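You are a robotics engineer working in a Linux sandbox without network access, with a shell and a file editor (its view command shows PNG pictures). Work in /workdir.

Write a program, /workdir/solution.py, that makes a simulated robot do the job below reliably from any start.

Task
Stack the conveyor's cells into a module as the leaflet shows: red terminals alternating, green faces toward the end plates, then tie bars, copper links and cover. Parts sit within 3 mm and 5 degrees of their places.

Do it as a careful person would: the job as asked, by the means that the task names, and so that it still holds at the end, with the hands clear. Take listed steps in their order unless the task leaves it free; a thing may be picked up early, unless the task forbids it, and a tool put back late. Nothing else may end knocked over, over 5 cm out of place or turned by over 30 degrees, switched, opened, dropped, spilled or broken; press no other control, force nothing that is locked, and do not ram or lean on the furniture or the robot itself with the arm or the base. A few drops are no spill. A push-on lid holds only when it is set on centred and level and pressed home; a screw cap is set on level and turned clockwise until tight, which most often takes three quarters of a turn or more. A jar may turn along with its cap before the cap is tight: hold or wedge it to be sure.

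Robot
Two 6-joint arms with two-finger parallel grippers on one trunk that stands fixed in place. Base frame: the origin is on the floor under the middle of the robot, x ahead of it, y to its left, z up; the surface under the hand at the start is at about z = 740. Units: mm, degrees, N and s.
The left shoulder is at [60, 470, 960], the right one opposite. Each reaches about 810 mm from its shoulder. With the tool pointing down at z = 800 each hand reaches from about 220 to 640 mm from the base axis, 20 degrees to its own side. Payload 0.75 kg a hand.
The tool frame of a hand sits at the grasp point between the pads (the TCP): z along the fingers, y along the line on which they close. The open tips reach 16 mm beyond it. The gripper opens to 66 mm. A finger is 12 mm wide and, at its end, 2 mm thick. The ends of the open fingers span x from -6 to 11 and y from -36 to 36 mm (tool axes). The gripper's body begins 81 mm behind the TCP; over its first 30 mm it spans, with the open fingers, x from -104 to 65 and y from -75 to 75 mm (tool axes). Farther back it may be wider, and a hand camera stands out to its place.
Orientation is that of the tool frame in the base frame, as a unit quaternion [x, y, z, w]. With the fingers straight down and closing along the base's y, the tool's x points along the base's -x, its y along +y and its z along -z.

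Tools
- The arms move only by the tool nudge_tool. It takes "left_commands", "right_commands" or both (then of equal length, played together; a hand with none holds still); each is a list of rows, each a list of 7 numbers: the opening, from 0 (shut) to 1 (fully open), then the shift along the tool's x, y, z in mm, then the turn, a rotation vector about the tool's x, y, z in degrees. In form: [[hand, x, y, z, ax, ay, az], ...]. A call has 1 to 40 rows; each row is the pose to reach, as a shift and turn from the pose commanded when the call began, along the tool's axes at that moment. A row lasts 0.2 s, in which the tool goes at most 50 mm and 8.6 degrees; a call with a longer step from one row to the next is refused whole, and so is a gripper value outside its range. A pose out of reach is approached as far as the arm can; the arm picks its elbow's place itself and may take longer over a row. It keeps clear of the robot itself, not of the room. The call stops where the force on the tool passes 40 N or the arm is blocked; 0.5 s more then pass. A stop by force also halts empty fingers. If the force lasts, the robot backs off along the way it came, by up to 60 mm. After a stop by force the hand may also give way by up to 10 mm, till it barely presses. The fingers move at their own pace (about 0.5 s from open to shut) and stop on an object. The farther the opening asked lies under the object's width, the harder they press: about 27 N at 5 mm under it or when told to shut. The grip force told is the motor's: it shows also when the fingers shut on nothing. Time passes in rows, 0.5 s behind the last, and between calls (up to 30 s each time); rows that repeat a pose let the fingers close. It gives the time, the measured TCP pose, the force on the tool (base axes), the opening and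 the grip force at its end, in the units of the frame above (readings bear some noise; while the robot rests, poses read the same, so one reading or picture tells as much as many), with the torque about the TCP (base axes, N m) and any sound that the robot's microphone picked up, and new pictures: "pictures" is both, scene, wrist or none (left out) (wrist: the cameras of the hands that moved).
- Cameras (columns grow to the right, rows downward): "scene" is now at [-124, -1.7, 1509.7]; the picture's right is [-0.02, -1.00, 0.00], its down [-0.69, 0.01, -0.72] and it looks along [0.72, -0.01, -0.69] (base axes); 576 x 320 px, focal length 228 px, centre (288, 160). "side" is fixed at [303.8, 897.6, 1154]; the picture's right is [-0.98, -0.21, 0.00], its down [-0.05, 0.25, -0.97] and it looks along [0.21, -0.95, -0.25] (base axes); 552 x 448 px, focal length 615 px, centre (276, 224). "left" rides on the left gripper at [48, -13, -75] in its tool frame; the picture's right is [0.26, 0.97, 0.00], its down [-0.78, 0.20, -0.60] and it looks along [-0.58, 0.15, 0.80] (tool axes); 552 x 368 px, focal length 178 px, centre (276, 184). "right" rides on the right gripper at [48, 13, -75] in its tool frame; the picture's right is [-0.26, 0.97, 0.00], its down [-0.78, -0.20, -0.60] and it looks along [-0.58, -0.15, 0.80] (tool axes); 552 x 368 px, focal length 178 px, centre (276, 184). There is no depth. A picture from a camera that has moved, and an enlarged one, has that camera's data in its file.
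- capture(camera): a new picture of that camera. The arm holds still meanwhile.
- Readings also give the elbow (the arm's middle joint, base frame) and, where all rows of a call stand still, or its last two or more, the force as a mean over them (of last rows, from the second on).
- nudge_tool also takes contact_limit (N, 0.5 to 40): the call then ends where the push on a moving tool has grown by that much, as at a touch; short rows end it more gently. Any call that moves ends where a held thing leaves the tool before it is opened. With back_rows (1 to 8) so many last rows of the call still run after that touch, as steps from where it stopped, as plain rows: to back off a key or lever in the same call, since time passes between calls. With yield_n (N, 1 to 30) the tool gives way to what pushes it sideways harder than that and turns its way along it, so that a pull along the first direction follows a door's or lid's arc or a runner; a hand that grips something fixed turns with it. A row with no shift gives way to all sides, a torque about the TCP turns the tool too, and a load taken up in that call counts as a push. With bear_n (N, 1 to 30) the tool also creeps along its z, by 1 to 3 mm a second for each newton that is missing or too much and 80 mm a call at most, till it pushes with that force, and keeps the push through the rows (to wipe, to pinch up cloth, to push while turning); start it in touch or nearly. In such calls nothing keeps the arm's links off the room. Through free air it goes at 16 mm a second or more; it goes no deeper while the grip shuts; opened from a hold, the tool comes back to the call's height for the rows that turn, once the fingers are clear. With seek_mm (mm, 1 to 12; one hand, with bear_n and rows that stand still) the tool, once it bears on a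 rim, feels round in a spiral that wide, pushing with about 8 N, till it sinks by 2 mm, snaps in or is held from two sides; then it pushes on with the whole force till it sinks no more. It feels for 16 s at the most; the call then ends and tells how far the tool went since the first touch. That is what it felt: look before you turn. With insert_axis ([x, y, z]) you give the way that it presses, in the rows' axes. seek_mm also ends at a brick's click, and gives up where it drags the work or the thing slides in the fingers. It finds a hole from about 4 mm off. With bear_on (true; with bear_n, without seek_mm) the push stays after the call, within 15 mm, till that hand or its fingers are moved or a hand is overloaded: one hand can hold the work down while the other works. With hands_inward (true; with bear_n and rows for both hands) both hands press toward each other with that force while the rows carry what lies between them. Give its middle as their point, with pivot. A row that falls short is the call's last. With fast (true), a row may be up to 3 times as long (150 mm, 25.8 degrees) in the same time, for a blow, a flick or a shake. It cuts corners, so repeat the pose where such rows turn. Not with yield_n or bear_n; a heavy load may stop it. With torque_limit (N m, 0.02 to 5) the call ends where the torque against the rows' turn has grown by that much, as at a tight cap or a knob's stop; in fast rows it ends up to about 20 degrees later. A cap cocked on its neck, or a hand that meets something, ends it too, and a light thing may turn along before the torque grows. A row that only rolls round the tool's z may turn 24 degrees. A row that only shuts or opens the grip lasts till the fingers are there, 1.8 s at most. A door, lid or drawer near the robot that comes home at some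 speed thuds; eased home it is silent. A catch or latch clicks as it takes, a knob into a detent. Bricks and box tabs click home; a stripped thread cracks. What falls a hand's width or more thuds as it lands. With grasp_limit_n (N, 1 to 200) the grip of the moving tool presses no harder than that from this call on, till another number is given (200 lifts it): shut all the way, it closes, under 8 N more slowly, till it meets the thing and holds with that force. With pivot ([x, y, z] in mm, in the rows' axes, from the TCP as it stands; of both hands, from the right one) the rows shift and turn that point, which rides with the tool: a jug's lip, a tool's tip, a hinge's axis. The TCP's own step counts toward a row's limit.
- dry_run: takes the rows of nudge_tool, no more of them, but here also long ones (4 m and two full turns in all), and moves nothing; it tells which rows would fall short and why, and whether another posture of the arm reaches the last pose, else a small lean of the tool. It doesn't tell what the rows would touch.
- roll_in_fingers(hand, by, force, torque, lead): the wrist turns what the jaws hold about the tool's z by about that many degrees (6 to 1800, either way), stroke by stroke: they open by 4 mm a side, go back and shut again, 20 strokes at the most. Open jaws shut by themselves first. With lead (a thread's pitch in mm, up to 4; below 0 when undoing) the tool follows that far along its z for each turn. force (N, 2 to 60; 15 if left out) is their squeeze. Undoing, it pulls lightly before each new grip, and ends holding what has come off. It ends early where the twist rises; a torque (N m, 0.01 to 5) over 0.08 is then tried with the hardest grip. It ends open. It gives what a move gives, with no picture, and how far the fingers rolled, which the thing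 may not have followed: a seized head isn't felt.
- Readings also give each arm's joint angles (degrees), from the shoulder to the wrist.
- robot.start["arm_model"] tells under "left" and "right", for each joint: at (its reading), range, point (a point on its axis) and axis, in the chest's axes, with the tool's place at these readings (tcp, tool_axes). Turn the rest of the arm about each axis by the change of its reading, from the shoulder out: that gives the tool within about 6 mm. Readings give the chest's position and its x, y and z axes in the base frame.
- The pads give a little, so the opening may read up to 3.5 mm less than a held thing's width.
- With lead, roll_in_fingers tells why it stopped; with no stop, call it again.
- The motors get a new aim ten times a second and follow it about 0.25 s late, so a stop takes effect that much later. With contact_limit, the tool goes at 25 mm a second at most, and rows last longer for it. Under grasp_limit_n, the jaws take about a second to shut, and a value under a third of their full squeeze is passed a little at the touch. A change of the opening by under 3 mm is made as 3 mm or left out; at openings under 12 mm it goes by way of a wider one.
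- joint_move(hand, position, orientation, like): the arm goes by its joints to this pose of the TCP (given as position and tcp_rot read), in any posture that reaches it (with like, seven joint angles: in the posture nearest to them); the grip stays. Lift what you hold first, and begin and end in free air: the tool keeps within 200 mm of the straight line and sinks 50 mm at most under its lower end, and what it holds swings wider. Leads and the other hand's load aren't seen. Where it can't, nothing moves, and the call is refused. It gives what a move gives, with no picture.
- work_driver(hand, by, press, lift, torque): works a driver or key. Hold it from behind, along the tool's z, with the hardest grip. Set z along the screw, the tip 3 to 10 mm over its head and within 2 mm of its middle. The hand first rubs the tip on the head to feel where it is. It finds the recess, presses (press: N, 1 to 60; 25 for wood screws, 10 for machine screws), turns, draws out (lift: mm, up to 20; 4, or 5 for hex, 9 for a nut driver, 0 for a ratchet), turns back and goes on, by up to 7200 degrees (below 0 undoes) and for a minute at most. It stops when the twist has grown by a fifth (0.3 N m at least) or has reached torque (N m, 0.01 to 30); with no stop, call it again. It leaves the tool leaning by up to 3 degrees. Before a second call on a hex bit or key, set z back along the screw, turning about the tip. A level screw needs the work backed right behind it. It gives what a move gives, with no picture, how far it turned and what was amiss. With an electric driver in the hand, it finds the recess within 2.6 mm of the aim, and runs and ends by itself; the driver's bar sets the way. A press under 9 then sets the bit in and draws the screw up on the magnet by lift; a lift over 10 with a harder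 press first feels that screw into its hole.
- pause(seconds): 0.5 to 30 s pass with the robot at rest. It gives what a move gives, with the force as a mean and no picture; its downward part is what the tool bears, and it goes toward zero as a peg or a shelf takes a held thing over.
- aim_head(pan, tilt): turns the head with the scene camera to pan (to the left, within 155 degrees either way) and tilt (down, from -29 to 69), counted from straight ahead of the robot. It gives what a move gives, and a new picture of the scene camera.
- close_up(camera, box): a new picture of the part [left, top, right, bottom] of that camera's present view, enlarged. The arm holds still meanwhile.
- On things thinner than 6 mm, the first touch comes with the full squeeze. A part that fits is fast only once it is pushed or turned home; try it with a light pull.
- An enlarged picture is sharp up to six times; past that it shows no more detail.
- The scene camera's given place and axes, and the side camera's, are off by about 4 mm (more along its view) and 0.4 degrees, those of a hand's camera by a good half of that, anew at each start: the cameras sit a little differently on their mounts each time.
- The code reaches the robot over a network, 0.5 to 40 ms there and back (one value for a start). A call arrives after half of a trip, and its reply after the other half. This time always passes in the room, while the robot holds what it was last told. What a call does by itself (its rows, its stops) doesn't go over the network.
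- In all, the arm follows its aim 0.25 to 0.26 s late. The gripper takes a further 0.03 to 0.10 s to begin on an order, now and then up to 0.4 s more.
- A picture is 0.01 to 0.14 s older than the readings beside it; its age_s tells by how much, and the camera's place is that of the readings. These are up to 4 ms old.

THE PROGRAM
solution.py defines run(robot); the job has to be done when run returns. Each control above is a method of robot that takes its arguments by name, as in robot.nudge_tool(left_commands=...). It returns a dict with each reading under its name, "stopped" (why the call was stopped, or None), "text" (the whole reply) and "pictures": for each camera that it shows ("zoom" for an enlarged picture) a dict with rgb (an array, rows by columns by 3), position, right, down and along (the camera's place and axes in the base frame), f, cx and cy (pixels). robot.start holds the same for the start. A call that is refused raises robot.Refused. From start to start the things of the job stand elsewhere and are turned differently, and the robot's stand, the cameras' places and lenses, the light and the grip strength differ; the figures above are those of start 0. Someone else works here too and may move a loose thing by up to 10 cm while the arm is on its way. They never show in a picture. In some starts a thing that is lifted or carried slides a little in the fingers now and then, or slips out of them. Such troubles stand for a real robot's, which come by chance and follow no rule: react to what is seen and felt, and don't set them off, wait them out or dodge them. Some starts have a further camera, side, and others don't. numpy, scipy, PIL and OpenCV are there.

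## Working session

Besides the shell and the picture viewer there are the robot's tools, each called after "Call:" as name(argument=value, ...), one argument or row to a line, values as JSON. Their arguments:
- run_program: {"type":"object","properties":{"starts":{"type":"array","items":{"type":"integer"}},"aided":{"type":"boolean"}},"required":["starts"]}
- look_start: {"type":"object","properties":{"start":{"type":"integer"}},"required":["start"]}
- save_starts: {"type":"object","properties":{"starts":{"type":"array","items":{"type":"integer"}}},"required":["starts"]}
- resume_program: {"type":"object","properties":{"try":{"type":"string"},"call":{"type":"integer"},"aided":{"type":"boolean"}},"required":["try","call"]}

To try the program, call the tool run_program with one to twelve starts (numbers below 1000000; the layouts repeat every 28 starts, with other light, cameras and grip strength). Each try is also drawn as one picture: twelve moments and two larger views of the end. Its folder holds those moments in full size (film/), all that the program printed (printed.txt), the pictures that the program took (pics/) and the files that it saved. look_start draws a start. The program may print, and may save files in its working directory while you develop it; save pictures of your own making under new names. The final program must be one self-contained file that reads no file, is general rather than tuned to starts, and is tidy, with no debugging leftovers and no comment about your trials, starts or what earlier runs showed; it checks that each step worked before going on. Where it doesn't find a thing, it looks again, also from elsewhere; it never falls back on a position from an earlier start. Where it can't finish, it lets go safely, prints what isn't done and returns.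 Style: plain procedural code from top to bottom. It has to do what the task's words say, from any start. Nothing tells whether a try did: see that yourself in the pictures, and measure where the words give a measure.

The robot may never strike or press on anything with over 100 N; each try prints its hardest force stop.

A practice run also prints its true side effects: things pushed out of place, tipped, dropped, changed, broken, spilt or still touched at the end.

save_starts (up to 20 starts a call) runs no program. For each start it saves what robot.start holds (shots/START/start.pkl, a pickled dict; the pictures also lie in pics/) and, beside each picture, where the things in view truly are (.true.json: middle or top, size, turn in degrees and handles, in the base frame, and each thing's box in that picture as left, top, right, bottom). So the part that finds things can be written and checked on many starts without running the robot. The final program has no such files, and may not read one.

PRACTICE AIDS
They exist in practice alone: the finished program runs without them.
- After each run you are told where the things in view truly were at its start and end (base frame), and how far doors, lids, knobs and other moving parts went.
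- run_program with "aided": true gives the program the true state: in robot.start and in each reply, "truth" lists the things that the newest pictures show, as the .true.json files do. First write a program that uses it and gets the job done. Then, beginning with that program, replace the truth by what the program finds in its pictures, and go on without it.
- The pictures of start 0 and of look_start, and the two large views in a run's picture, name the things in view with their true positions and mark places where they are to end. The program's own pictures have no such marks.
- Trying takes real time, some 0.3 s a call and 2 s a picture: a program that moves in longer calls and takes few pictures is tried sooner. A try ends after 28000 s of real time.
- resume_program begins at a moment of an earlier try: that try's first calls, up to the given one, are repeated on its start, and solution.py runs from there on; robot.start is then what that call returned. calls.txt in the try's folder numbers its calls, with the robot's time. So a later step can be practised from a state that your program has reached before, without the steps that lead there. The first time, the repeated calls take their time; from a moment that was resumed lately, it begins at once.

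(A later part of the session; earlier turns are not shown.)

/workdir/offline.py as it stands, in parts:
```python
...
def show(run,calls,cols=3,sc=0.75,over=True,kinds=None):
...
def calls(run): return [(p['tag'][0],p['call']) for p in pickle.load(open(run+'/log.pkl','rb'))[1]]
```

```bash
cd /workdir && cat models.py see.py && sed -n 1,244p vis.py
```

```text
from vis import *
DARK, LIGHT, RED, BLUE = (-1, -1, -1), (1, 1, 1), (1, -0.7, -0.7), (-1, -0.1, 0.6)
TEAL, GREEN, COPPER, GOLDEN, ORANGE = (-1, 0.65, 0.3), (-1, 0.3, -0.7), (1, 0, -1), (0.3, 1, -1), (1, -0.1, -1)
COLOURS = ['red', 'copper', 'teal', 'dark', 'grey', 'olive', 'blue', 'dim']
TABLE, BELT, FLOOR, RAILS, POSTS, DECK, PITCH, PLATE_Y = 740.0, 790.0, 24.0, 13.2, 39.4, 92.5, 26.87, 117.2

def span(sign, a, b):
    return min(sign * a, sign * b), max(sign * a, sign * b)

def base_model():
    """The fixture; its origin lies on the table under the middle of the module."""
    boxes = [((-100.8, -148.6, 0), (100.8, 179.2, 15.6)), ((-74.3, -144.6, 15.6), (74.3, 174.6, FLOOR))]
    edges = [box(*boxes[0], ANY, 8, 1, 0.3, True), box(*boxes[1], TEAL, 5, foot=True)]
    for s in (-1, 1):
        x0, x1 = span(s, 74, 83.4)
        for y0, y1 in ((-PLATE_Y + 13.3, PLATE_Y - 13.3), (PLATE_Y + 13.3, 173)):
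            boxes.append(((x0, y0, 15.6), (x1, y1, 37.2)))
            edges.append(box(*boxes[-1], GREEN, 5, 1))
        x0, x1 = span(s, 75.4, 97)
        for y in (-PLATE_Y, PLATE_Y):
            boxes.append(((x0, y - 13.3, 15.6), (x1, y + 13.3, 63.4)))
            edges += [box(*boxes[-1], DARK, 2.5, 1.5), rectangle(*span(s, 75.4, 87.5), y - 4.1, y + 4.1, 63.4, DARK, 2.5)]
    for k in range(8):
        corners = [(-83.5, (k - 3.5) * PITCH + y, z) for y, z in ((-8.6, 19.8), (8.6, 19.8), (8.6, 36.5), (-8.6, 36.5))]
        edges.append(patch(corners, -X, (0.3, -1, -0.1) if k % 2 else (1, -0.6, -0.2), 3, 0.6 if k % 2 else 1))
    return np.vstack(edges), np.array(boxes)

def cell_model():
    """Origin under the middle, x toward the red terminal; a green face is on the side of +y."""
    boxes = [((-73.8, -13.25, 0), (73.8, 13.25, 91.2))]
    edges = [box(*boxes[0], BLUE, 5, 0.3, 0.7, foot=True),
             rectangle(14.35, 32.1, -8.65, 8.65, 91.2, (1, 1, 0.3), 2.5), rectangle(-11.65, 11.65, -7, 7, 91.2, (-1, 0, 0.5), 2.5)]
    for s in (-1, 1):
        x0, x1 = span(s, 39.6, 72.25)
        boxes += [((x0, -12.15, 91.2), (x1, 12.15, 93.5)), ((56 * s - 9.15, -8.8, 93.5), (56 * s + 9.15, 8.8, 95.35)),
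                  ((56 * s - 2.9, -2.9, 95.35), (56 * s + 2.9, 2.9, 103.5))]
        edges += [box(*boxes[-3], RED if s > 0 else DARK, 2.5, 0.5, foot=True),
                  box(*boxes[-2], (-0.2, 1, 1) if s > 0 else LIGHT, 2.5, 0.3, foot=True),
                  line((-39, 12.05 * s, 91.2), (39, 12.05 * s, 91.2), s * Y, Z, Z, (1, 0.4, 0.3), 2.5)]
    return np.vstack(edges), np.array(boxes)

def plate_model():
    """Origin under the middle, x along it."""
    boxes = [((-74, -9, 0), (74, 9, DECK)), ((74, -3, 0), (85.7, 3, 60)), ((-85.7, -3, 0), (-74, 3, 60)), ((-11, -4, DECK), (11, 4, 124.6))]
    edges = [box(*boxes[0], ANY, 5, 0.3, 0.7, True), box(*boxes[1], ANY, 4, 1, 0.7, True), box(*boxes[2], ANY, 4, 1, 0.7, True), box(*boxes[3], ANY, 2.5, 2, 0.7)]
    for s in (-1, 1):
        boxes.append(((26 * s - 2.6, -2.6, DECK), (26 * s + 2.6, 2.6, 108.5)))
        edges += [rod((26 * s, 0, DECK), 3, 14, ANY, 3, weight=0.5), ring(np.array((0, 4 * s, 112.5)), 3.2, DARK, 12, normal=s * Y),
                  rectangle(36.75 * s, 53.45 * s, -6.3, 6.3, DECK, DARK, 2), rectangle(55.7 * s, 70.4 * s, -6.3, 6.3, DECK, DARK, 2),
                  line((-74, 9 * s, DECK), (74, 9 * s, DECK), s * Y, Z, Z, ANY, 5, 0.7)]
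    return np.vstack(edges), np.array(boxes)

def bar_model():
    boxes = [((-128, -7.8, 0), (128, 7.8, 10))]
    edges = [box(*boxes[0], DARK, 3, foot=True)] + [ring(np.array((s * 117.2, 0, 10)), 4, ANY, weight=0.5) for s in (-1, 1)]
    return np.vstack(edges), np.array(boxes)

def link_model(colour):
    sheet = box((-24.5, -10, 0), (24.5, 10, 1.6), colour, 1.5, 0.3, foot=True)
    edges = [sheet[np.abs(sheet[:, 0]) > 5]]
    for s in (-1, 1):
        arch = ring(np.array((0, 10 * s, 5.4)), 5, colour, 24, normal=s * Y)
        arch = arch[arch[:, 2] > 5.5]
        arch[:, 12:15], arch[:, 6:9] = arch[:, 6:9], unit(arch[:, 6:9] + s * Y)
        edges += [hole((13.45 * s, 0, 1.6), 4.5, 1.6, colour, 24), arch]
    return np.vstack(edges), np.array([((-4.8, -10, 0), (4.8, 10, 8)), ((-3, -10, 0), (3, 10, 10))])

def cover_model():
    boxes = [((-40.4, -9.2, 21.1), (40.4, 9.2, 39.5))]
    edges = [box(*boxes[0], ORANGE, 3, 2, foot=True), box((-133.9, -76.2, 20), (133.9, 76.2, 21.1), ORANGE, 5, foot=True),
             rectangle(-130.3, 130.3, -72.6, 72.6, 21.1, (-1, 0.1, 1), 5)]
    for s in (-1, 1):
        for u in (-1, 1):
            (x0, x1), (y0, y1) = span(s, 110.9, 124.5), span(u, 40.4, 76.3)
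            boxes.append(((x0, y0, 0), (x1, y1, 18.5)))
            edges.append(box(*boxes[-1], ORANGE, 3, 0.5, 0.7, True))
    return np.vstack(edges), np.array(boxes)

def marks(colour, weight, xs, ys, zs):
    """Points of a part that show a colour, or with a negative weight must not show it."""
    points = list(product(xs, ys, zs))
    return [(*point, COLOURS.index(colour), weight / len(points)) for point in points]

def kind(name, model, share, yaws, skin, *groups, glass=()):
    """A kind of part. A true fit finds at least `share` of its edges; a search starts from the first of its marks.
    Its `boxes` hide what lies behind them, the first in the colours of its `skin`; its `body` also has what can be seen through."""
    edges, boxes = model
    return SimpleNamespace(name=name, edges=edges, boxes=boxes, body=np.array([*boxes, *glass]), share=share, yaws=yaws,
                           skin=[COLOURS.index(colour) for colour in skin], marks=np.vstack(groups))

BASE = kind('base', base_model(), 0.55, np.arange(-30, 31, 3), ['teal'],
            marks('teal', 1, (0, -50, 66), (15, -136, -60, 90, 166), [FLOOR]),
            marks('teal', -1, (0, -50, 66), (-154, 186), [FLOOR]), marks('teal', -1, (-88, 100), (-60, 15, 90), [FLOOR]))
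CELL = kind('cell', cell_model(), 0.45, np.arange(0, 360, 5), ['blue', 'olive', 'red'],
            marks('red', 0.5, (69, 43), (0, -9, 9), [93.5]), marks('dark', 0.5, (-69, -43), (0, -9, 9), [93.5]),
            marks('dark', -1, (-30, -15, 0), (-6, 6), [91.2]), marks('red', -1, (30, 0, -30), [0], [91.2]))
PLATE = kind('end plate', plate_model(), 0.65, np.arange(0, 360, 4), ['dim'],
             marks('dark', 0.5, (63, 45, -45, -63), [0], [92]), marks('grey', 0.5, (-64, -32, 0, 32, 64), [0], (15, 45, 75)),
             marks('dark', -1, (-15, 15), [0], (80, 92)), marks('grey', -0.3, (-84, 84), [0], (80, 100)))
BAR = kind('tie bar', bar_model(), 0.78, np.arange(0, 180, 2.5), ['dark'],
           marks('dark', 1, (0, -122, -90, -60, -30, 30, 60, 90, 122), [0], [7]),
           marks('dark', -1, (-100, -50, 0, 50, 100), (-17, 17), [5]), marks('dark', -1, (-138, 138), [0], [5]))
LINK = kind('copper link', link_model(COPPER), 0.6, np.arange(0, 180, 10), ['copper'],
            marks('copper', 0.2, (0, -6, 6), (0, -6, 6), [3]), marks('copper', 0.8, (-21, -11, 11, 21), (-7, 7), [1.6]),
            marks('copper', -1, (-19, 19), (-16, 16), [1.6]), marks('copper', -1, (-31, 31), (-5, 5), [1.6]))
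COVER = kind('cover', cover_model(), 0.6, np.arange(0, 180, 4), ['copper'],
             marks('copper', 0.6, (0, -34, -17, 17, 34), [0], [33.5]), marks('copper', 0.4, (-118, 118), (-58, 58), [9.5]),
             marks('copper', -1, (-56, 56), [0], [27.5]), marks('copper', -1, (-25, 25), (-35, 35), [21.5]),
             glass=[((-133.9, -76.2, 18.5), (133.9, 76.2, 21.1))])
LINK_ON_CELLS = SimpleNamespace(edges=link_model(GOLDEN)[0], boxes=LINK.boxes)

def looks(kind, T):
    """The model of a kind at a pose: over the cells' red and black a link shows other colour steps than over the table."""
    return LINK_ON_CELLS if kind is LINK and T[2, 3] > TABLE + 100 else kind
from models import *

def colour_maps(pic):
    """How well each pixel shows each of COLOURS, with the table taken as white."""
    if 'maps' not in pic:
        some = pic['smooth'][::4, ::4].reshape(-1, 3)
        some = some[(np.ptp(some, axis=1) < 0.3 * some.max(1)) & (some.max(1) > 60)]
        white = np.median(some[some.sum(1) >= np.median(some.sum(1))], 0) if len(some) > 50 else np.full(3, 180.0)
        r, g, b = np.moveaxis(pic['smooth'] / white, 2, 0)
        top = np.maximum.reduce([r, g, b]) + 0.05

        def above(value, level, soft=0.1):
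            return np.clip((value - level) / soft + 0.5, 0, 1)
        warm, pale = (g - b) / top, 1 - above((top - 0.05 - np.minimum.reduce([r, g, b])) / top, 0.3)
        pic['maps'] = np.stack([above((r - g) / top, 0.3) * (1 - above(warm, 0.12)),
                                above((r - b) / top, 0.24) * above(warm, 0.06, 0.06) * above((r - g) / top, 0.08),
                                above((g - r) / top, 0.3) * above(b / g.clip(0.1), 0.75) * above(warm, -0.03),
                                1 - above(top, 0.36, 0.12), above(top, 0.33) * (1 - above(top, 0.72, 0.2)) * pale,
                                above(warm, 0.08) * above(r / g.clip(0.1), 0.65), above((b - r) / top, 0.3) * above(-warm, 0.05), 1 - above(top, 0.78, 0.2)], 2)
        if 'mask' in pic:
            pic['maps'][pic['mask']] = 0
    return pic['maps']

def colour_at(pics, points, colour):
    """The strength of a colour at points in space, by the picture that shows it best."""
    best = 0
    for pic in pics:
        maps, uv = colour_maps(pic), np.rint(project(pic, points)).astype(int)
        inside = ((uv >= 0) & (uv < maps.shape[1::-1])).all(-1)
        best = np.maximum(best, inside * maps[uv[..., 1] * inside, uv[..., 0] * inside, colour])
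    return best

def doubt(pic, T):
    """Covariance of where a thing at T appears, from that of the camera's pose."""
    A = lever(T[:3, 3] - pic['pose'][:3, 3])
    return A @ pic['doubt'] @ A.T

def candidates(pics, kind, level, area, count, others):
    """Upright poses on a level, within an area (lowest and highest corner), at which the kind's marks show best."""
    anchor, seeds = kind.marks[0, :3], []
    for pic in pics:
        rows, columns = np.nonzero(colour_maps(pic)[..., int(kind.marks[0, 3])] > 0.5)
        pixels = np.c_[columns, rows]
        seeds.append(on_level(pic, pixels[rays(pic, pixels)[:, 2] < -0.2], level + anchor[2]))
    seeds = np.vstack(seeds)
    seeds = seeds[((seeds[:, :2] > area[0]) & (seeds[:, :2] < area[1])).all(1)]
    seeds = seeds[np.unique(np.rint(seeds[:, :2] / 4) @ [1, 1000], return_index=True)[1]]
    seeds = seeds[~hidden(pics[0]['pose'][:3, 3], seeds, [(T, boxes + [[-2], [2]]) for T, boxes in others])]
    found = []
    for yaw in kind.yaws:
        R = turn(yaw * Z)
        score = colour_at(pics, seeds[:, None] + (kind.marks[:, :3] - anchor) @ R.T, kind.marks[:, 3].astype(int)) @ kind.marks[:, 4]
        found.append(np.c_[score, seeds - R @ anchor, np.full(len(seeds), yaw)][score > 0.35])
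    found, best = np.vstack(found), []
    while len(found) and len(best) < count:
        top = found[found[:, 0].argmax()]
        best.append((top[0], pose(top[1:4], turn(top[4] * Z))))
        found = found[(np.linalg.norm(found[:, 1:3] - top[1:3], axis=1) > 14) | (np.abs(np.sin(np.radians(found[:, 4] - top[4]))) > 0.4)]
    return best

def part(kind, T, merit=0):
    return SimpleNamespace(kind=kind, pose=T, merit=merit, fixed=False, moved=False, olive=0, green=False, failures=[])

def upright(T, level):
    return pose(np.r_[T[:2, 3], level], turn(np.degrees(np.arctan2(T[1, 0], T[0, 0])) * Z))

def lean_of(T):
    return np.degrees(np.arccos(min(T[2, 2], 1)))

def tipped(kind, T, angle):
    """A pose tipped by an angle over one of the long edges of the foot."""
    edge = np.copysign(kind.boxes[0, 1, 1], -angle) * Y
    return T @ pose(edge, turn(angle * X)) @ pose(-edge)

def solids(things):
    return [(thing.pose, thing.kind.boxes) for thing in things]

def apart_from(things, *left_out):
    return [thing for thing in things if not any(thing is other for other in left_out)]

def same(kind, A, B):
    """Whether two poses of a kind overlap too much to be two things."""
    return (np.abs(apply(inv(A), B[:3, 3])[:2]) < np.maximum(kind.edges[:, :2].max(0) * [1.2, 1.5], 14)).all()

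def detect(pics, kind, level, area, count, known=()):
    """Up to `count` new things of a kind that the pictures show, the surest first."""
    results, others = [], solids(known)
    for score, guess in candidates(pics, kind, level, area, 2 * count + 4, others):
        if any(thing.kind is kind and same(kind, thing.pose, guess) for thing in known):
            continue
        T, share, _ = fit(pics, looks(kind, guess), guess, doubt(pics[0], guess) + spread((4, 4, 0.5), 0.1, 1.5 * (kind.yaws[1] - kind.yaws[0]) ** 0.7), others)
        if share > kind.share:
            results.append(part(kind, upright(T, level), score * share))
    things = []
    for thing in sorted(results, key=lambda thing: -thing.merit):
        if thing.merit > 0.9 * kind.share and not any(same(kind, other.pose, thing.pose) for other in things):
            things.append(thing)
    return things[:count]

def trace(pics, kind, guess, play, others):
    """The poses, each with its merit, of a thing that may lie far from the guess, and higher or tilted by the play."""
    cov, results = spread((28, 28, play), play, 16), []
    inner = np.array(list(product(*np.linspace(*kind.boxes[0], 6)[1:-1].T)))
    for draw in np.random.default_rng(2).normal(size=(8, 6)) * np.sqrt(np.diag(cov)) * np.linspace(0, 1.4, 8)[:, None]:
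        T = fit(pics, looks(kind, guess), moved(guess, draw), cov, others)[0]
        T, share, _ = fit(pics, looks(kind, guess), T, spread((3, 3, play / 2), play / 2, 2), others)
        points = apply(T, inner)
        shown = np.max([colour_at(pics, points, colour) for colour in kind.skin], 0)[~hidden(pics[0]['pose'][:3, 3], points, others)]
        results.append((share * min(shown.sum() / (0.75 * len(shown) + 8), 1) - np.linalg.norm((T - guess)[:3, 3]) / 2500, T))
    return results
from functools import cache
from itertools import product
from types import SimpleNamespace

import cv2
import numpy as np
from scipy.optimize import least_squares
from scipy.spatial.transform import Rotation

X, Y, Z = np.eye(3)

def turn(vector):
    """Rotation matrix of a rotation vector in degrees."""
    return Rotation.from_rotvec(np.asarray(vector, float), degrees=True).as_matrix()

def rotvec(matrix):
    return Rotation.from_matrix(matrix).as_rotvec(degrees=True)

def pose(position=(0, 0, 0), rotation=np.eye(3)):
    T = np.zeros(np.broadcast_shapes(np.shape(position)[:-1], np.shape(rotation)[:-2]) + (4, 4))
    T[..., :3, :3], T[..., :3, 3], T[..., 3, 3] = rotation, position, 1
    return T

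def lifted(T, rise):
    return pose(np.multiply.outer(rise, Z)) @ T

def inv(T):
    return pose(-T[:3, :3].T @ T[:3, 3], T[:3, :3].T)

def apply(T, points):
    return np.asarray(points, float) @ T[:3, :3].T + T[:3, 3]

def moved(T, step):
    """T shifted by step[:3] and turned about its own origin by step[3:], both in base axes."""
    return pose(T[:3, 3] + step[:3], turn(step[3:]) @ T[:3, :3])

def difference(A, B):
    """The step that moves B to A."""
    return np.r_[A[:3, 3] - B[:3, 3], rotvec(A[:3, :3] @ B[:3, :3].T)]

def lever(arm):
    """Maps a step about one point to the same step about the point that lies `arm` from it."""
    A = np.eye(6)
    A[:3, 3:] = np.cross(np.eye(3), arm).T * np.pi / 180
    return A

def unit(v):
    v = np.asarray(v, float)
    return v / np.maximum(np.linalg.norm(v, axis=-1, keepdims=True), 1e-9)

def project(pic, points):
    local = apply(inv(pic['pose']), points)
    return pic['centre'] + pic['f'] * local[..., :2] / np.maximum(local[..., 2:], 1e-3)

def rays(pic, pixels):
    flat = (np.asarray(pixels, float) - pic['centre']) / pic['f']
    return np.concatenate([flat, np.ones(flat.shape[:-1] + (1,))], -1) @ pic['pose'][:3, :3].T

def on_level(pic, pixels, z):
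    d, eye = rays(pic, pixels), pic['pose'][:3, 3]
    return eye + d * ((z - eye[2]) / d[..., 2:])

def as_picture(p):
    axes = np.stack([p['right'], p['down'], p['along']], 1)
    u, _, v = np.linalg.svd(axes)
    return {'rgb': p['rgb'], 'f': p['f'], 'centre': np.array([p['cx'], p['cy']]) - 0.5, 'pose': pose(p['position'], u @ v),
            'smooth': cv2.GaussianBlur(p['rgb'].astype(np.float32), (0, 0), 0.8)}

# Edge samples are rows of: point, tangent, outward direction, the normals of the two faces, colour step, weight.
ANY = (0, 0, 0)

def line(a, b, out, normal1, normal2, colour, spacing, weight=1.0, margin=1.0):
    a, b = np.array(a, float), np.array(b, float)
    length = np.linalg.norm(b - a)
    count = max(int(round((length - 2 * margin) / spacing)), 1)
    at = margin + (np.arange(count) + 0.5) / count * (length - 2 * margin)
    rest = np.r_[unit(b - a), unit(out), normal1, normal2, unit(colour), weight]
    return np.c_[a + at[:, None] * unit(b - a), np.tile(rest, (count, 1))]

def box(lo, hi, colour, spacing, bevel=0.0, weight=1.0, foot=False):
    """The edges of a box; those round its foot only if asked for."""
    ends, rows = np.array([lo, hi], float), []
    for k in range(3):
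        i, j = (k + 1) % 3, (k + 2) % 3
        for si in (0, 1):
            for sj in (0, 1):
                n1, n2 = np.eye(3)[i] * (2 * si - 1), np.eye(3)[j] * (2 * sj - 1)
                if foot or min(n1[2], n2[2]) >= 0:
                    a = np.zeros(3)
                    a[i], a[j], a[k] = ends[si, i], ends[sj, j], ends[0, k]
                    a -= 0.3 * bevel * (n1 + n2)
                    rows.append(line(a, a + np.eye(3)[k] * (ends[1, k] - ends[0, k]), n1 + n2, n1, n2, colour, spacing, weight, 1 + bevel))
    return np.vstack(rows)

def patch(corners, normal, colour, spacing, weight=1.0):
    """The outline of a flat convex patch of colour."""
    corners, rows = np.array(corners, float), []
    for a, b in zip(corners, np.roll(corners, -1, 0)):
        out = np.cross(b - a, normal)
        rows.append(line(a, b, out * np.sign(out @ (a - corners.mean(0))), normal, normal, colour, spacing, weight))
    return np.vstack(rows)

def rectangle(x0, x1, y0, y1, z, colour, spacing, weight=1.0):
    return patch([(x0, y0, z), (x1, y0, z), (x1, y1, z), (x0, y1, z)], Z, colour, spacing, weight)

def ring(centre, radius, colour, count=16, weight=1.0, normal=Z, across=X):
    a = np.arange(count)[:, None] * 2 * np.pi / count
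    out = np.cos(a) * across + np.sin(a) * np.cross(normal, across)
    return np.c_[centre + radius * out, np.cross(normal, out), out, np.tile(np.r_[normal, normal, unit(colour), weight], (count, 1))]

def hole(centre, radius, depth, colour, count=16, weight=1.0):
    """The outline of what is seen through an upright hole: parts of its upper and lower rims."""
    rows = []
    for z, up in ((0, Z), (-depth, -Z)):
        rim = ring(np.array(centre, float) + z * Z, radius, colour, count, weight)
        rim[:, 6:9] *= -1
        rim[:, 9:12], rim[:, 12:15] = up, rim[:, 6:9]
        rows.append(rim)
    return np.vstack(rows)

def rod(base, radius, height, colour, spacing, axis=Z, across=X, weight=1.0, sides=12):
    """The flanks of a round rod."""
    rows, step = [], 2 * np.pi / sides
    radial = lambda a: np.cos(a) * across + np.sin(a) * np.cross(axis, across)
    for a in np.arange(sides) * step:
        start = np.array(base, float) + radius * radial(a)
        rows.append(line(start, start + height * axis, radial(a), radial(a - step / 2), radial(a + step / 2), colour, spacing, weight))
    return np.vstack(rows)

def placed(edges, T):
    out = edges.copy()
    out[:, :15] = (edges[:, :15].reshape(-1, 3) @ T[:3, :3].T).reshape(-1, 15)
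    out[:, :3] += T[:3, 3]
    return out

def hidden(eye, points, solids):
    """Which points lie behind one of the solids, each a pose with an array of boxes."""
    blocked = np.zeros(len(points), bool)
    for T, boxes in solids:
        start = apply(inv(T), eye)
        way = apply(inv(T), points) - start
        way[np.abs(way) < 1e-9] = 1e-9
        t = (np.asarray(boxes, float)[None] - start) / way[:, None, None]
        enter, leave = t.min(2).max(2), t.max(2).min(2)
        blocked |= ((enter < leave) & (enter < 1) & (leave > 0)).any(1)
    return blocked

def visible_edges(pic, edges, T, solids):
    """Picks the edge samples in view; gives their rows, pixels, outward normals and sensitivity to a step of T."""
    e, eye = placed(edges, T), pic['pose'][:3, 3]
    view = unit(eye - e[:, :3])
    face1, face2 = (view * e[:, 9:12]).sum(1), (view * e[:, 12:15]).sum(1)
    flat = (e[:, 9:12] * e[:, 12:15]).sum(1) > 0.999
    keep = np.where(flat, face1 > 0.2, (face1 * face2 < 0) & (np.maximum(face1, face2) > 0.08)) & (np.abs((view * e[:, 3:6]).sum(1)) < 0.96)
    uv, size = project(pic, e[:, :3]), np.array(pic['rgb'].shape[1::-1])
    keep &= (uv > 3).all(1) & (uv < size - 4).all(1) & (-view @ pic['pose'][:3, 2] > 0.1)
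    index = np.flatnonzero(keep)
    if 'mask' in pic:
        index = index[~pic['mask'][uv[index, 1].astype(int), uv[index, 0].astype(int)]]
    index = index[~hidden(eye, e[index, :3] + 0.9 * e[index, 6:9] + 0.6 * view[index], solids)]
    e, uv = e[index], uv[index]
    along = unit(project(pic, e[:, :3] + 0.1 * e[:, 3:6]) - uv)
    normal = along[:, ::-1] * [1, -1]
    normal *= np.sign((normal * (project(pic, e[:, :3] + 0.1 * e[:, 6:9]) - uv)).sum(1))[:, None]
    local = apply(inv(pic['pose']), e[:, :3])
    slope = np.c_[normal, -(normal * local[:, :2]).sum(1) / local[:, 2]] * (pic['f'] / local[:, 2:]) @ pic['pose'][:3, :3].T
    return index, uv, normal, np.c_[slope, np.cross(e[:, :3] - T[:3, 3], slope) * np.pi / 180]

def edge_strength(pic, uv, normal, colour, reach):
    """How well the colour step of each sample shows at each pixel of its normal, from 0 to 1."""
    offsets = np.arange(-reach - 1, reach + 2)[None, :, None]
    def profile(side):
        at = (uv[:, None] + offsets * normal[:, None] + side * (normal[:, ::-1] * [1, -1])[:, None]).astype(np.float32)
        return cv2.remap(pic['smooth'], at[..., 0], at[..., 1], cv2.INTER_LINEAR, borderMode=cv2.BORDER_REPLICATE)
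    left, right = profile(-1), profile(1)
    both = left + right
    step, cross = (both[:, :-2] - both[:, 2:]) / 4, (left - right)[:, 1:-1] / 2
    signed = colour.any(1)[:, None]
    value = np.where(signed, np.einsum('nsc,nc->ns', step, colour), np.linalg.norm(step, axis=2))
    value = np.maximum(value - 0.4 * np.where(signed, np.abs(np.einsum('nsc,nc->ns', cross, colour)), np.linalg.norm(cross, axis=2)), 0)
    return value / (value + 6)

def find_edges(pics, edges, T, solids, reach):
    found = []
    for pic in pics:
        index, uv, normal, J = visible_edges(pic, edges, T, solids)
        if len(index):
            found.append((J, edges[index, 18], edge_strength(pic, uv, normal, edges[index, 15:18], reach)))
    return [np.concatenate(column) for column in zip(*found)] if found else None

def peaks(strength):
    """Strength at the local maxima, 0 elsewhere, and their places to a fraction of a pixel."""
    a, b, c = strength[:, :-2], strength[:, 1:-1], strength[:, 2:]
    top = (b > a) & (b >= c) & (b > 0.2)
    place = np.arange(b.shape[1]) - b.shape[1] // 2 + np.where(top, 0.5 * (a - c) / np.minimum(a - 2 * b + c, -1e-6), 0)
    return np.where(top, b, 0), place

def settle(J, weight, height, place, step, pull, precision, widths):
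    """Robust least squares of a step against the nearest strong edges. Gives step, score and information."""
    rows = np.arange(len(J))
    for width in widths:
        miss = place - (J @ step)[:, None]
        merit = height ** 2 * np.exp(-0.5 * (miss / width) ** 2)
        best = merit.argmax(1)
        w = weight * merit[rows, best] / max(width, 1.0) ** 2
        information = (J.T * w) @ J
        step = np.linalg.solve(information + precision, (J.T * w) @ place[rows, best] + precision @ pull)
    near = np.exp(-0.5 * (miss[rows, best] / 1.5) ** 2)
    return step, (weight * height[rows, best] * near).sum(), information, (weight * near * (height[rows, best] > 0)).sum() / (weight.sum() + 5)

def fit(pics, model, guess, spread, others=()):
    """Fits a model's pose to the edges in the pictures, near a guess with the covariance `spread`.
    Gives the pose, the share of its edges that were found (less where few are in view), and the information that the pictures held."""
    edges, boxes = model.edges, model.boxes
    precision, T = np.linalg.inv(spread), guess
    root = np.linalg.cholesky(spread)
    draws = np.random.default_rng(0).normal(size=(1500, 6)) @ root.T
    for scale in (1.0, 0.3, 0, 0):
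        solids = [(T, boxes), *others]
        found = find_edges(pics, edges, T, solids, 6)
        if found is None:
            return guess, 0.0, np.zeros((6, 6))
        J, weight, strength = found
        pull, starts, blur = difference(guess, T), [np.zeros(6)], 1.5
        sway = scale * np.median(np.linalg.norm(J @ root, axis=1))
        if sway > 1.2:
            reach = int(min(3.5 * sway + 6, 120))
            J, weight, strength = find_edges(pics, edges, T, solids, reach)
            blur = max(1.5, sway / 4)
            some = np.arange(0, len(J), len(J) // 400 + 1)
            wide = cv2.dilate(strength[some], np.ones((1, 2 * int(blur / 2) + 1)))
            wide = cv2.GaussianBlur(wide, (0, 1), blur)
            at = np.clip(np.rint(J[some] @ (scale * draws.T)).astype(int) + reach, 0, 2 * reach)
            score = weight[some] @ np.take_along_axis(wide, at, 1)
            starts += list(scale * draws[np.argsort(-score)[:6]])
        height, place = peaks(strength)
        widths = np.r_[np.geomspace(1.5 * blur, 1.2, 6), 1.0, 1.0]
        results = [settle(J, weight, height, place, s, pull, precision, widths) for s in starts]
        step, _, information, share = max(results, key=lambda r: r[1] - 0.5 * (r[0] - pull) @ precision @ (r[0] - pull))
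        T = moved(T, step)
    return T, share, information

def spread(shift, tilt, yaw=None):
    return np.diag(np.r_[np.broadcast_to(shift, 3), tilt, tilt, tilt if yaw is None else yaw] ** 2.0)
```

```bash
cd /workdir && cat sim.py simall.sh sm.sh exp_g.py && cat offline.py
```

```text
"""kinematic simulation of go_on on surveyed states: sim.py start[:seed]..."""
import sys, os, contextlib, traceback
from offline import *
import job as J, find as F, hand as H, plan as PL, move as M
from a12b import torque
MODS=(J,F,H,PL,M)
def patch(name,f):
    for m in MODS:
        if hasattr(m,name): setattr(m,name,f)
def state(s,rng):
    for pre,label in (('027','seen'),('025','seen'),('022','end'),('024','s0')):
        if os.path.exists('runs/%s_start%s'%(pre,s)):
            job=load_job('runs/%s_start%s'%(pre,s),label); break
    for t in job.things:
        t.failures=[]; t.merit=1; t.moved=False; t.green=bool(t.green)
        if t.kind is CELL: t.pose[2,3]=BELT
    job.robot=SimpleNamespace(Refused=KeyboardInterrupt); job.lost=[]; job.misses=[]; job.searched=True; job.greens=2; job.slots=slots(job); job.stack=[]
    job.furniture=[(pose(),np.array([ROBOT_DECK]))]
    for t in job.things: t.olive=getattr(t,'olive',0)
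    job.scene['smooth']=np.zeros((330,590,3))
    with contextlib.redirect_stdout(io.StringIO()): F.furnish(job,loose(job,CELL))
    job.table[0,0]=-193
    for a in job.arms:
        a.error=rng.normal(size=15)*np.r_[.7,.6,.6,1.6,1,1.6,0,0,0,0,0,0,4,4,2]; a.true=SAG+PLAY*rng.normal(size=6)*0.4; a.limit=rng.uniform(11.4,12.2)
        a.offset=pose(); a.q=reading_for(a,park_pose(a)); a.parked=True; a.held=None; a.gap=66; a.bias=SAG.copy(); a.adrift=False
    job.floor=None; job.sliding=False; job.rng=rng; job.calls=0; job.rows=0; job.worst=99; job.reply={'left_force':0,'right_force':0,'left_finger_force':0,'right_finger_force':0}
    return job
def note(job,reply=None):
    for arm in job.arms:
        if arm.held: arm.held.pose=tool(arm)@arm.grip
def send(job,arm,commands):
    commands=np.array(commands); noise=job.rng.normal(size=6)*JITTER*0.8; job.calls+=1+len(commands)//40; job.rows+=len(commands); path=[]
    sag=centres(SimpleNamespace(**{**vars(arm),'bias':arm.true}),commands)-commands
    for c,s in zip(commands,sag):
        q=np.clip(arm.q,c-s+noise-PLAY,c-s+noise+PLAY)
        if q[1]<arm.q[1] and torque(q*[1,0,1,1,1,1]+[0,arm.q[1],0,0,0,0],load(arm))>arm.limit and not job.sliding: q[1]=arm.q[1]
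        if arm.held and job.floor is not None:
            below=job.floor-(tool(arm,q)@arm.grip)[2,3]
            if below>0: q[1]+=below/slopes(arm)[2,1]
        arm.q=q; path.append(q)
    if strain(np.array(path)).max()>6: print('STRAIN',np.array(path)[strain(np.array(path)).argmax()].round())
    if len(commands)>12 and job.floor is None:
        height=relief(job,apart_from(job.things,arm.held))[0]; T=tool(arm,np.array(path))
        room=headroom(height,T,np.vstack([HAND_POINTS,finger_points(arm.gap)[::2]]))
        if arm.held: room=np.minimum(room,headroom(height,T,apply(arm.grip,shell(arm.held.kind.body,20))))
        if arm.held and arm.held.kind.hinges: F_=T@arm.grip; print('CARRY',arm.held.kind.name[0],len(F_),'room %.0f'%room[3:-4].min(),'tilt %.0f'%max(map(lean_of,F_)),(F_[::3,2,3]-TABLE).round().astype(int).tolist())
        if room[3:-4].min()<0: print('HIT',room.round().tolist())
    note(job)
def jump(job,arm,q): arm.q=q.copy(); arm.adrift=False; return True
def set_gap(job,arm,gap): arm.opening=gap/66; arm.gap=gap if gap else job.width; job.calls+=1
def sight(job,arm,thing): arm.gap=arm.opening*66; thing.pose=moved(thing.pose,job.rng.normal(size=6)*(1.2,1.2,0.3,0,0,0.3)); return True
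def sight_held(job,arm,pic):
    if job.askew is not None: arm.grip=arm.gripped=job.askew; job.askew=None; note(job)
    if job.rng.random()<0.05: arm.grip=inv(tool(arm))@lifted(arm.held.pose,-4); note(job)
    return True
real=dict(set_down=H.set_down,take=H.take,lower=H.lower,insert=H.insert)
def take(job,arm,thing,grasp): job.askew=inv(grasp.reach) if thing.kind is PLATE and not grasp.seats and job.rng.random()<.7 else None; job.width=grasp.width; job.floor=None; arm.gap=grasp.gap; real['take'](job,arm,thing,grasp)
def set_down(job,arm,goal,dragged=False):
    job.sliding=dragged; real['set_down'](job,arm,goal,dragged)
def lower(job,arm,goal):
    job.floor=goal[2,3]; job.sliding=False
    try: return real['lower'](job,arm,goal)
    finally: job.floor=None
def sight_module(job,arm,mates,points): job.floor=job.seat
def insert(job,arm,slot,seat):
    job.seat=seat[2,3]
    try: real['insert'](job,arm,slot,seat)
    finally: job.floor=None
def search(job):
    job.searched=True
    for t in job.lost: t.pose=upright(t.pose,level_under(job,t.pose))
    job.things+=job.lost; job.lost=[]
for n,f in dict(set_down=set_down,note=note,send=send,jump=jump,set_gap=set_gap,sight=sight,sight_held=sight_held,take=take,lower=lower,insert=insert,sight_module=sight_module,
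                search=search,inspect=lambda *a:True,wrist_picture=lambda *a:None).items(): patch(n,f)
J.LAST=20
if __name__=='__main__':
  for arg in sys.argv[1:]:
    s,seed=(arg+':0').split(':')[:2]; job=state(s,np.random.default_rng(int(seed)*100+int(s)))
    t0=time.time(); buf=io.StringIO(); LOG.clear()
    with contextlib.redirect_stdout(buf):
        try: J.go_on(job)
        except Exception: traceback.print_exc(file=buf); print('EXC')
    open('tmp/sim%s.txt'%arg,'w').write(buf.getvalue()); out=[]; n_=0
    for l in buf.getvalue().splitlines():
        if l.startswith('PLAN'):
            n_+=1; w=l.split(); n='C' if 'cell' in l else 'P' if 'plate' in l else 'B' if 'bar' in l else 'K' if 'link' in l else 'V'; last=n+':'+' '.join(w[1:5])
            if int(w[2][1:])>19 or 'DRAG' in l: out.append(last)
        elif l.startswith(('NO','Not','EXC','carry:','set_down:','park:','give_up','lower:','HIT','STRAIN')): out.append('<%s> %s'%(last,l[:50]))
    print('**',arg,'%.0fs'%(time.time()-t0),len(job.stack),'legs',n_,'calls',job.calls,' | '.join(out)[:900],flush=True)
#!/bin/sh
# simall.sh "seeds" "starts"
A=""; B=""; n=0
for seed in $1; do for s in ${2:-0 1 4 5 6 7 8 9 10 11 12 13 14 15 16 17 18 19 21 22 23 24 25 26}; do n=$((n+1)); if [ $((n%2)) = 0 ]; then A="$A $s:$seed"; else B="$B $s:$seed"; fi; done; done
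python3 sim.py $A > tmp/sA.txt 2>&1 & python3 sim.py $B > tmp/sB.txt 2>&1; wait
cat tmp/sA.txt tmp/sB.txt | sort -t' ' -k2 -V > tmp/sAll.txt
#!/bin/sh
# sm.sh run start : condensed log
grep -E '^==|PLAN|RESULT|STOP|>>|LOST|FOUND|FAILED|not seen|Error|Not done|carry:|TUCK|NO PLAN|^[a-z_]+: ' runs/$1_start$2/out.txt | sed -E 's/ \{.*//; s/ wall.*//; s/  +/ /g; s/travel (left|right).*TUCK/TUCK/' | cut -c1-110 | awk '/^==/{printf "\n%s %s:", $2, $4; next} /^PLAN/{sub(/PLAN/,""); sub(/ (cell|end plate|tie bar|copper link|cover) \[.*/,""); printf "%s;", $0; next} /RESULT/{sub(/.*RESULT [a-z ]*/,""); printf " R %s;", $0; next} />>/{n++; if(n<4||!/out of reach/) printf "\n   %s\n", $0; next} {printf " {%s}", $0}' | cut -c1-${3:-700}
echo
def go_on(job):
    arm=job.arms[0]
    thing=min(loose(job,CELL),key=lambda t:np.linalg.norm(t.pose[:2,3]-(337,263)))
    ground=relief(job,apart_from(job.things,thing))
    ways=[w[0] for w in grasps(26.5,16,42,leans=15,seats=False)]
    cost=trouble(arm,thing.pose@np.array([w.reach for w in ways]),np.array([w.gap for w in ways]),ground)+[w.cost for w in ways]
    print(cost); way=ways[cost.argmin()]; way.index=0
    make_room(job,arm)
    def state(tag):
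        print(tag,'gap',arm.gap,'tool',tool(arm)[:3,3],'force',job.reply['left_force'],job.reply['left_finger_force'])
        pic=wrist_picture(job,arm,outline(thing))
        scene_pictures(job,[thing.pose[:3,3]+50*Z],400)
        if arm.held and not slipped(arm): sight_held(job,arm,pic)
    try:
        take(job,arm,thing,way)
        state('lifted')
        for d in ((0,0,15),(0,-40,0),(0,-40,0),(0,80,0),(0,0,-15)):
            glide(job,arm,pose(np.array(d,float))@tool(arm),speed=60); state(str(d))
    except Mishap as m:
        print('mishap',m); state('after')
        job.robot.pause(seconds=2); state('later')
"""offline helpers: job from a run's mark"""
import builtins, pickle, io, time
builtins.LOG=[]; builtins.keep=lambda *a,**k:None; builtins.mark=lambda *a:None
from job import *
from dev import load_run, overlay, save, mont
np.set_printoptions(suppress=True,linewidth=200,precision=2)
KINDS={k.name:k for k in (BASE,CELL,PLATE,BAR,LINK,COVER)}
class Unpk(pickle.Unpickler):
    def persistent_load(s,i): return KINDS.get(i)
def load_job(run,label): return Unpk(io.BytesIO(pickle.load(open(run+'/marks.pkl','rb'))[label][1])).load()
def show(run,calls,cols=3,sc=0.75,over=True,kinds=None):
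    LOG,P=load_run(run); ims=[]
    for p in P:
        if p['call'] in calls:
            im=p['rgb'].copy(); th=[(KINDS[n],T) for n,T in p['things']]
            if over:
                for k,T in th:
                    if kinds is None or k.name in kinds: im=overlay(p,k,T,[(U,j.boxes) for j,U in th if U is not T],im=im)
            ims.append((im,'%s %d'%(p['tag'],p['call'])))
    save('tmp/m.png',mont([i[0] for i in ims],cols,[i[1] for i in ims],sc))
def calls(run): return [(p['tag'][0],p['call']) for p in pickle.load(open(run+'/log.pkl','rb'))[1]]
```

```bash
cd /workdir && cat sub.py harness.py mk | head -90; grep -vE '^\s*$' runs/035_start69/out.txt | cut -c1-200 | tail -40; python3 -c "
from offline import *
print(calls('runs/035_start69'))
show('runs/035_start69',[125,126,129,132,135,138],3,0.7,over=False)"
```

```text
def sub(f,*pairs):
    s=open(f).read()
    for a,b in pairs:
        assert a in s,(f,a); s=s.replace(a,b)
    open(f,'w').write(s)
import sys, pickle, traceback, base64, zlib, io, time
np.set_printoptions(suppress=True, linewidth=200, precision=2)
KINDS = {k.name: k for k in (BASE, CELL, PLATE, BAR, LINK, COVER)}
LOG, PICS, MARKS, JOBS = [], [], {}, []
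class Counted:
    def __init__(s, robot, calls): s.r, s.calls, s.Refused, s.start, s.time, s.wall, s.t0 = robot, calls, robot.Refused, robot.start, 0, {}, time.time()
    def __getattr__(s, name):
        def call(**kw):
            s.calls += 1
            t0 = time.time()
            reply = getattr(s.r, name)(**kw)
            s.wall[name] = s.wall.get(name, 0) + time.time() - t0
            s.time = reply.get('time_s', s.time)
            extra = [l for l in reply.get('text', '').splitlines() if not l.startswith(('time_s', 'left_', 'right_', 'chest', 'head pan', 'left joints', 'right joints', 'stops so'))]
            if extra and 'time_s' in reply: print('   >>', s.calls, name, ' | '.join(extra)[:400])
            return reply
        return call
class Pk(pickle.Pickler):
    def persistent_id(s, o):
        if isinstance(o, Counted): return 'robot'
        if isinstance(o, SimpleNamespace) and KINDS.get(getattr(o, 'name', None)) is o: return o.name
        if isinstance(o, np.ndarray) and o.ndim == 3 and o.size > 50000: return 'none'
class Unpk(pickle.Unpickler):
    def persistent_load(s, i): return ROBOT if i == 'robot' else KINDS.get(i)
def mark(job, label):
    b = io.BytesIO(); Pk(b).dump(job)
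    while label in MARKS: label += "'"
    MARKS[label] = (ROBOT.calls, b.getvalue()); JOBS[:] = [job]
    print('== %s call %d t %.0f wall %.0f cpu %.0f' % (label, ROBOT.calls, ROBOT.time, time.time() - ROBOT.t0, time.process_time()), {k: round(v) for k, v in ROBOT.wall.items()})
def keep(tag, pic, **more):
    PICS.append(dict(tag=tag, call=ROBOT.calls, **{k: v for k, v in pic.items() if k not in ('smooth', 'maps', 'rgb', 'mask')}, **more,
                     png=cv2.imencode('.jpg', pic['rgb'], [1, 95])[1], maskpng=cv2.imencode('.png', pic['mask'].astype(np.uint8))[1] if 'mask' in pic else None))
real_run = run
def one_thread():
    import ctypes, os
    print('env', {k: v for k, v in os.environ.items() if 'THREAD' in k}, cv2.getNumThreads(), os.cpu_count())
        lib = ctypes.CDLL(path)
        for name in ('scipy_openblas_set_num_threads64_', 'scipy_openblas_set_num_threads'):
            if hasattr(lib, name): print(name, getattr(lib, name.replace('set', 'get'))()); getattr(lib, name)(1)
    cv2.setNumThreads(1)
def run(robot):
    global ROBOT
    ROBOT = Counted(robot, RESUME[0] if RESUME else 0)
    out, sys.stdout = sys.stdout, open('out.txt', 'w', buffering=1)
    try:
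        try: one_thread()
        except Exception as e: print(e)
        if RESUME: go_on(Unpk(io.BytesIO(zlib.decompress(base64.b64decode(RESUME[1])))).load())
        else: real_run(ROBOT)
    except Exception:
        traceback.print_exc(file=sys.stdout); out.write('EXC ' + traceback.format_exc().splitlines()[-1][:150] + '\n')
    finally:
        if JOBS: mark(JOBS[0], 'end')
        sys.stdout.close(); sys.stdout = out
        pickle.dump(MARKS, open('marks.pkl', 'wb')); pickle.dump((LOG, PICS), open('log.pkl', 'wb'))
#!/bin/sh
python3 build.py "$@" vis.py models.py arm.py see.py move.py plan.py hand.py find.py job.py
env {'OPENBLAS_NUM_THREADS': '1', 'OMP_NUM_THREADS': '1'} 2 2
scipy_openblas_set_num_threads64_ 1
scipy_openblas_set_num_threads 1
[1.35 0.66 0.29 0.18 0.29 0.29 0.18 0.29 0.66 2.35]
  travel right 86.0 [[19.0, 79.0, 70.0], [19.0, 79.0, 70.0], [-12.0, 99.0, 91.0], [-12.0, 99.0, 91.0]] 
  travel left 43.0 [[-11.0, 97.0, 94.0], [-11.0, 97.0, 94.0], [-2.0, 115.0, 65.0], [3.0, 120.0, 56.0]] 
  sight 0.9 [ 0.21  0.44 -0.41  0.21 -0.14  0.16]
  hunt 0 [-0.02  0.72  0.6   0.02  0.02  0.07]
  hunt 1 [ 0.2  -0.14  0.37 -0.24 -0.2   0.08]
  gap 26.2 23.6 [ 0.09 -0.47 -0.26  0.21  0.24 -0.06]
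  held 0.52 [-13.97  -0.22  20.12   0.15 -10.61  -0.41] [1.39 0.47 0.26 0.29 0.85 0.18] 399 26.2
lifted gap 26.2 tool [339.66 262.7  879.82] force [-1.1, 1.9, 0.8] 22.5
  held 0.9 [ 7.37 -0.12 11.08 -0.07  9.69  0.16] [0.47 0.3  0.16 0.2  0.29 0.07] 416 26.2
(0, 0, 15) gap 26.2 tool [338.77 262.82 893.77] force [-0.3, 0.1, -7.3] 22.2
  held 0.86 [ 0.28 -0.05  0.15  0.03  0.23  0.07] [0.47 0.29 0.15 0.2  0.29 0.06] 0 26.2
(0, -40, 0) gap 27.2 tool [347.78 237.68 897.95] force [-4.0, 12.6, 9.5] 22.9
  held 0.88 [-17.48  -1.72  -7.68  -0.25 -10.1    2.04] [0.48 0.3  0.21 0.24 0.3  0.09] 417 27.2
(0, -40, 0) gap 26.9 tool [348.41 194.63 902.69] force [-3.4, 3.4, 5.9] 22.8
  held 0.9 [-31.84   2.07 -29.18  -1.46 -26.39  -0.33] [1.19 0.17 0.33 0.23 0.61 0.45] 2730 26.9
(0, 80, 0) gap 26.2 tool [344.25 268.46 899.17] force [-1.5, -2.5, -6.6] 22.9
  held 0.84 [38.22  2.22 31.95  0.84 37.59 -2.41] [1.15 0.26 0.14 0.17 0.72 0.06] 6575 26.2
(0, 0, -15) gap 26.2 tool [343.62 267.71 883.98] force [-2.6, 0.5, 0.7] 23.0
  held 0.86 [-0.97 -0.28 -0.5   0.16 -0.79 -0.01] [0.46 0.2  0.11 0.14 0.28 0.05] 3 26.2
[('l', 120), ('l', 125), ('l', 126), ('s', 127), ('l', 129), ('s', 130), ('l', 132), ('s', 133), ('l', 135), ('s', 136), ('l', 138), ('s', 139), ('l', 141), ('s', 142)]
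```

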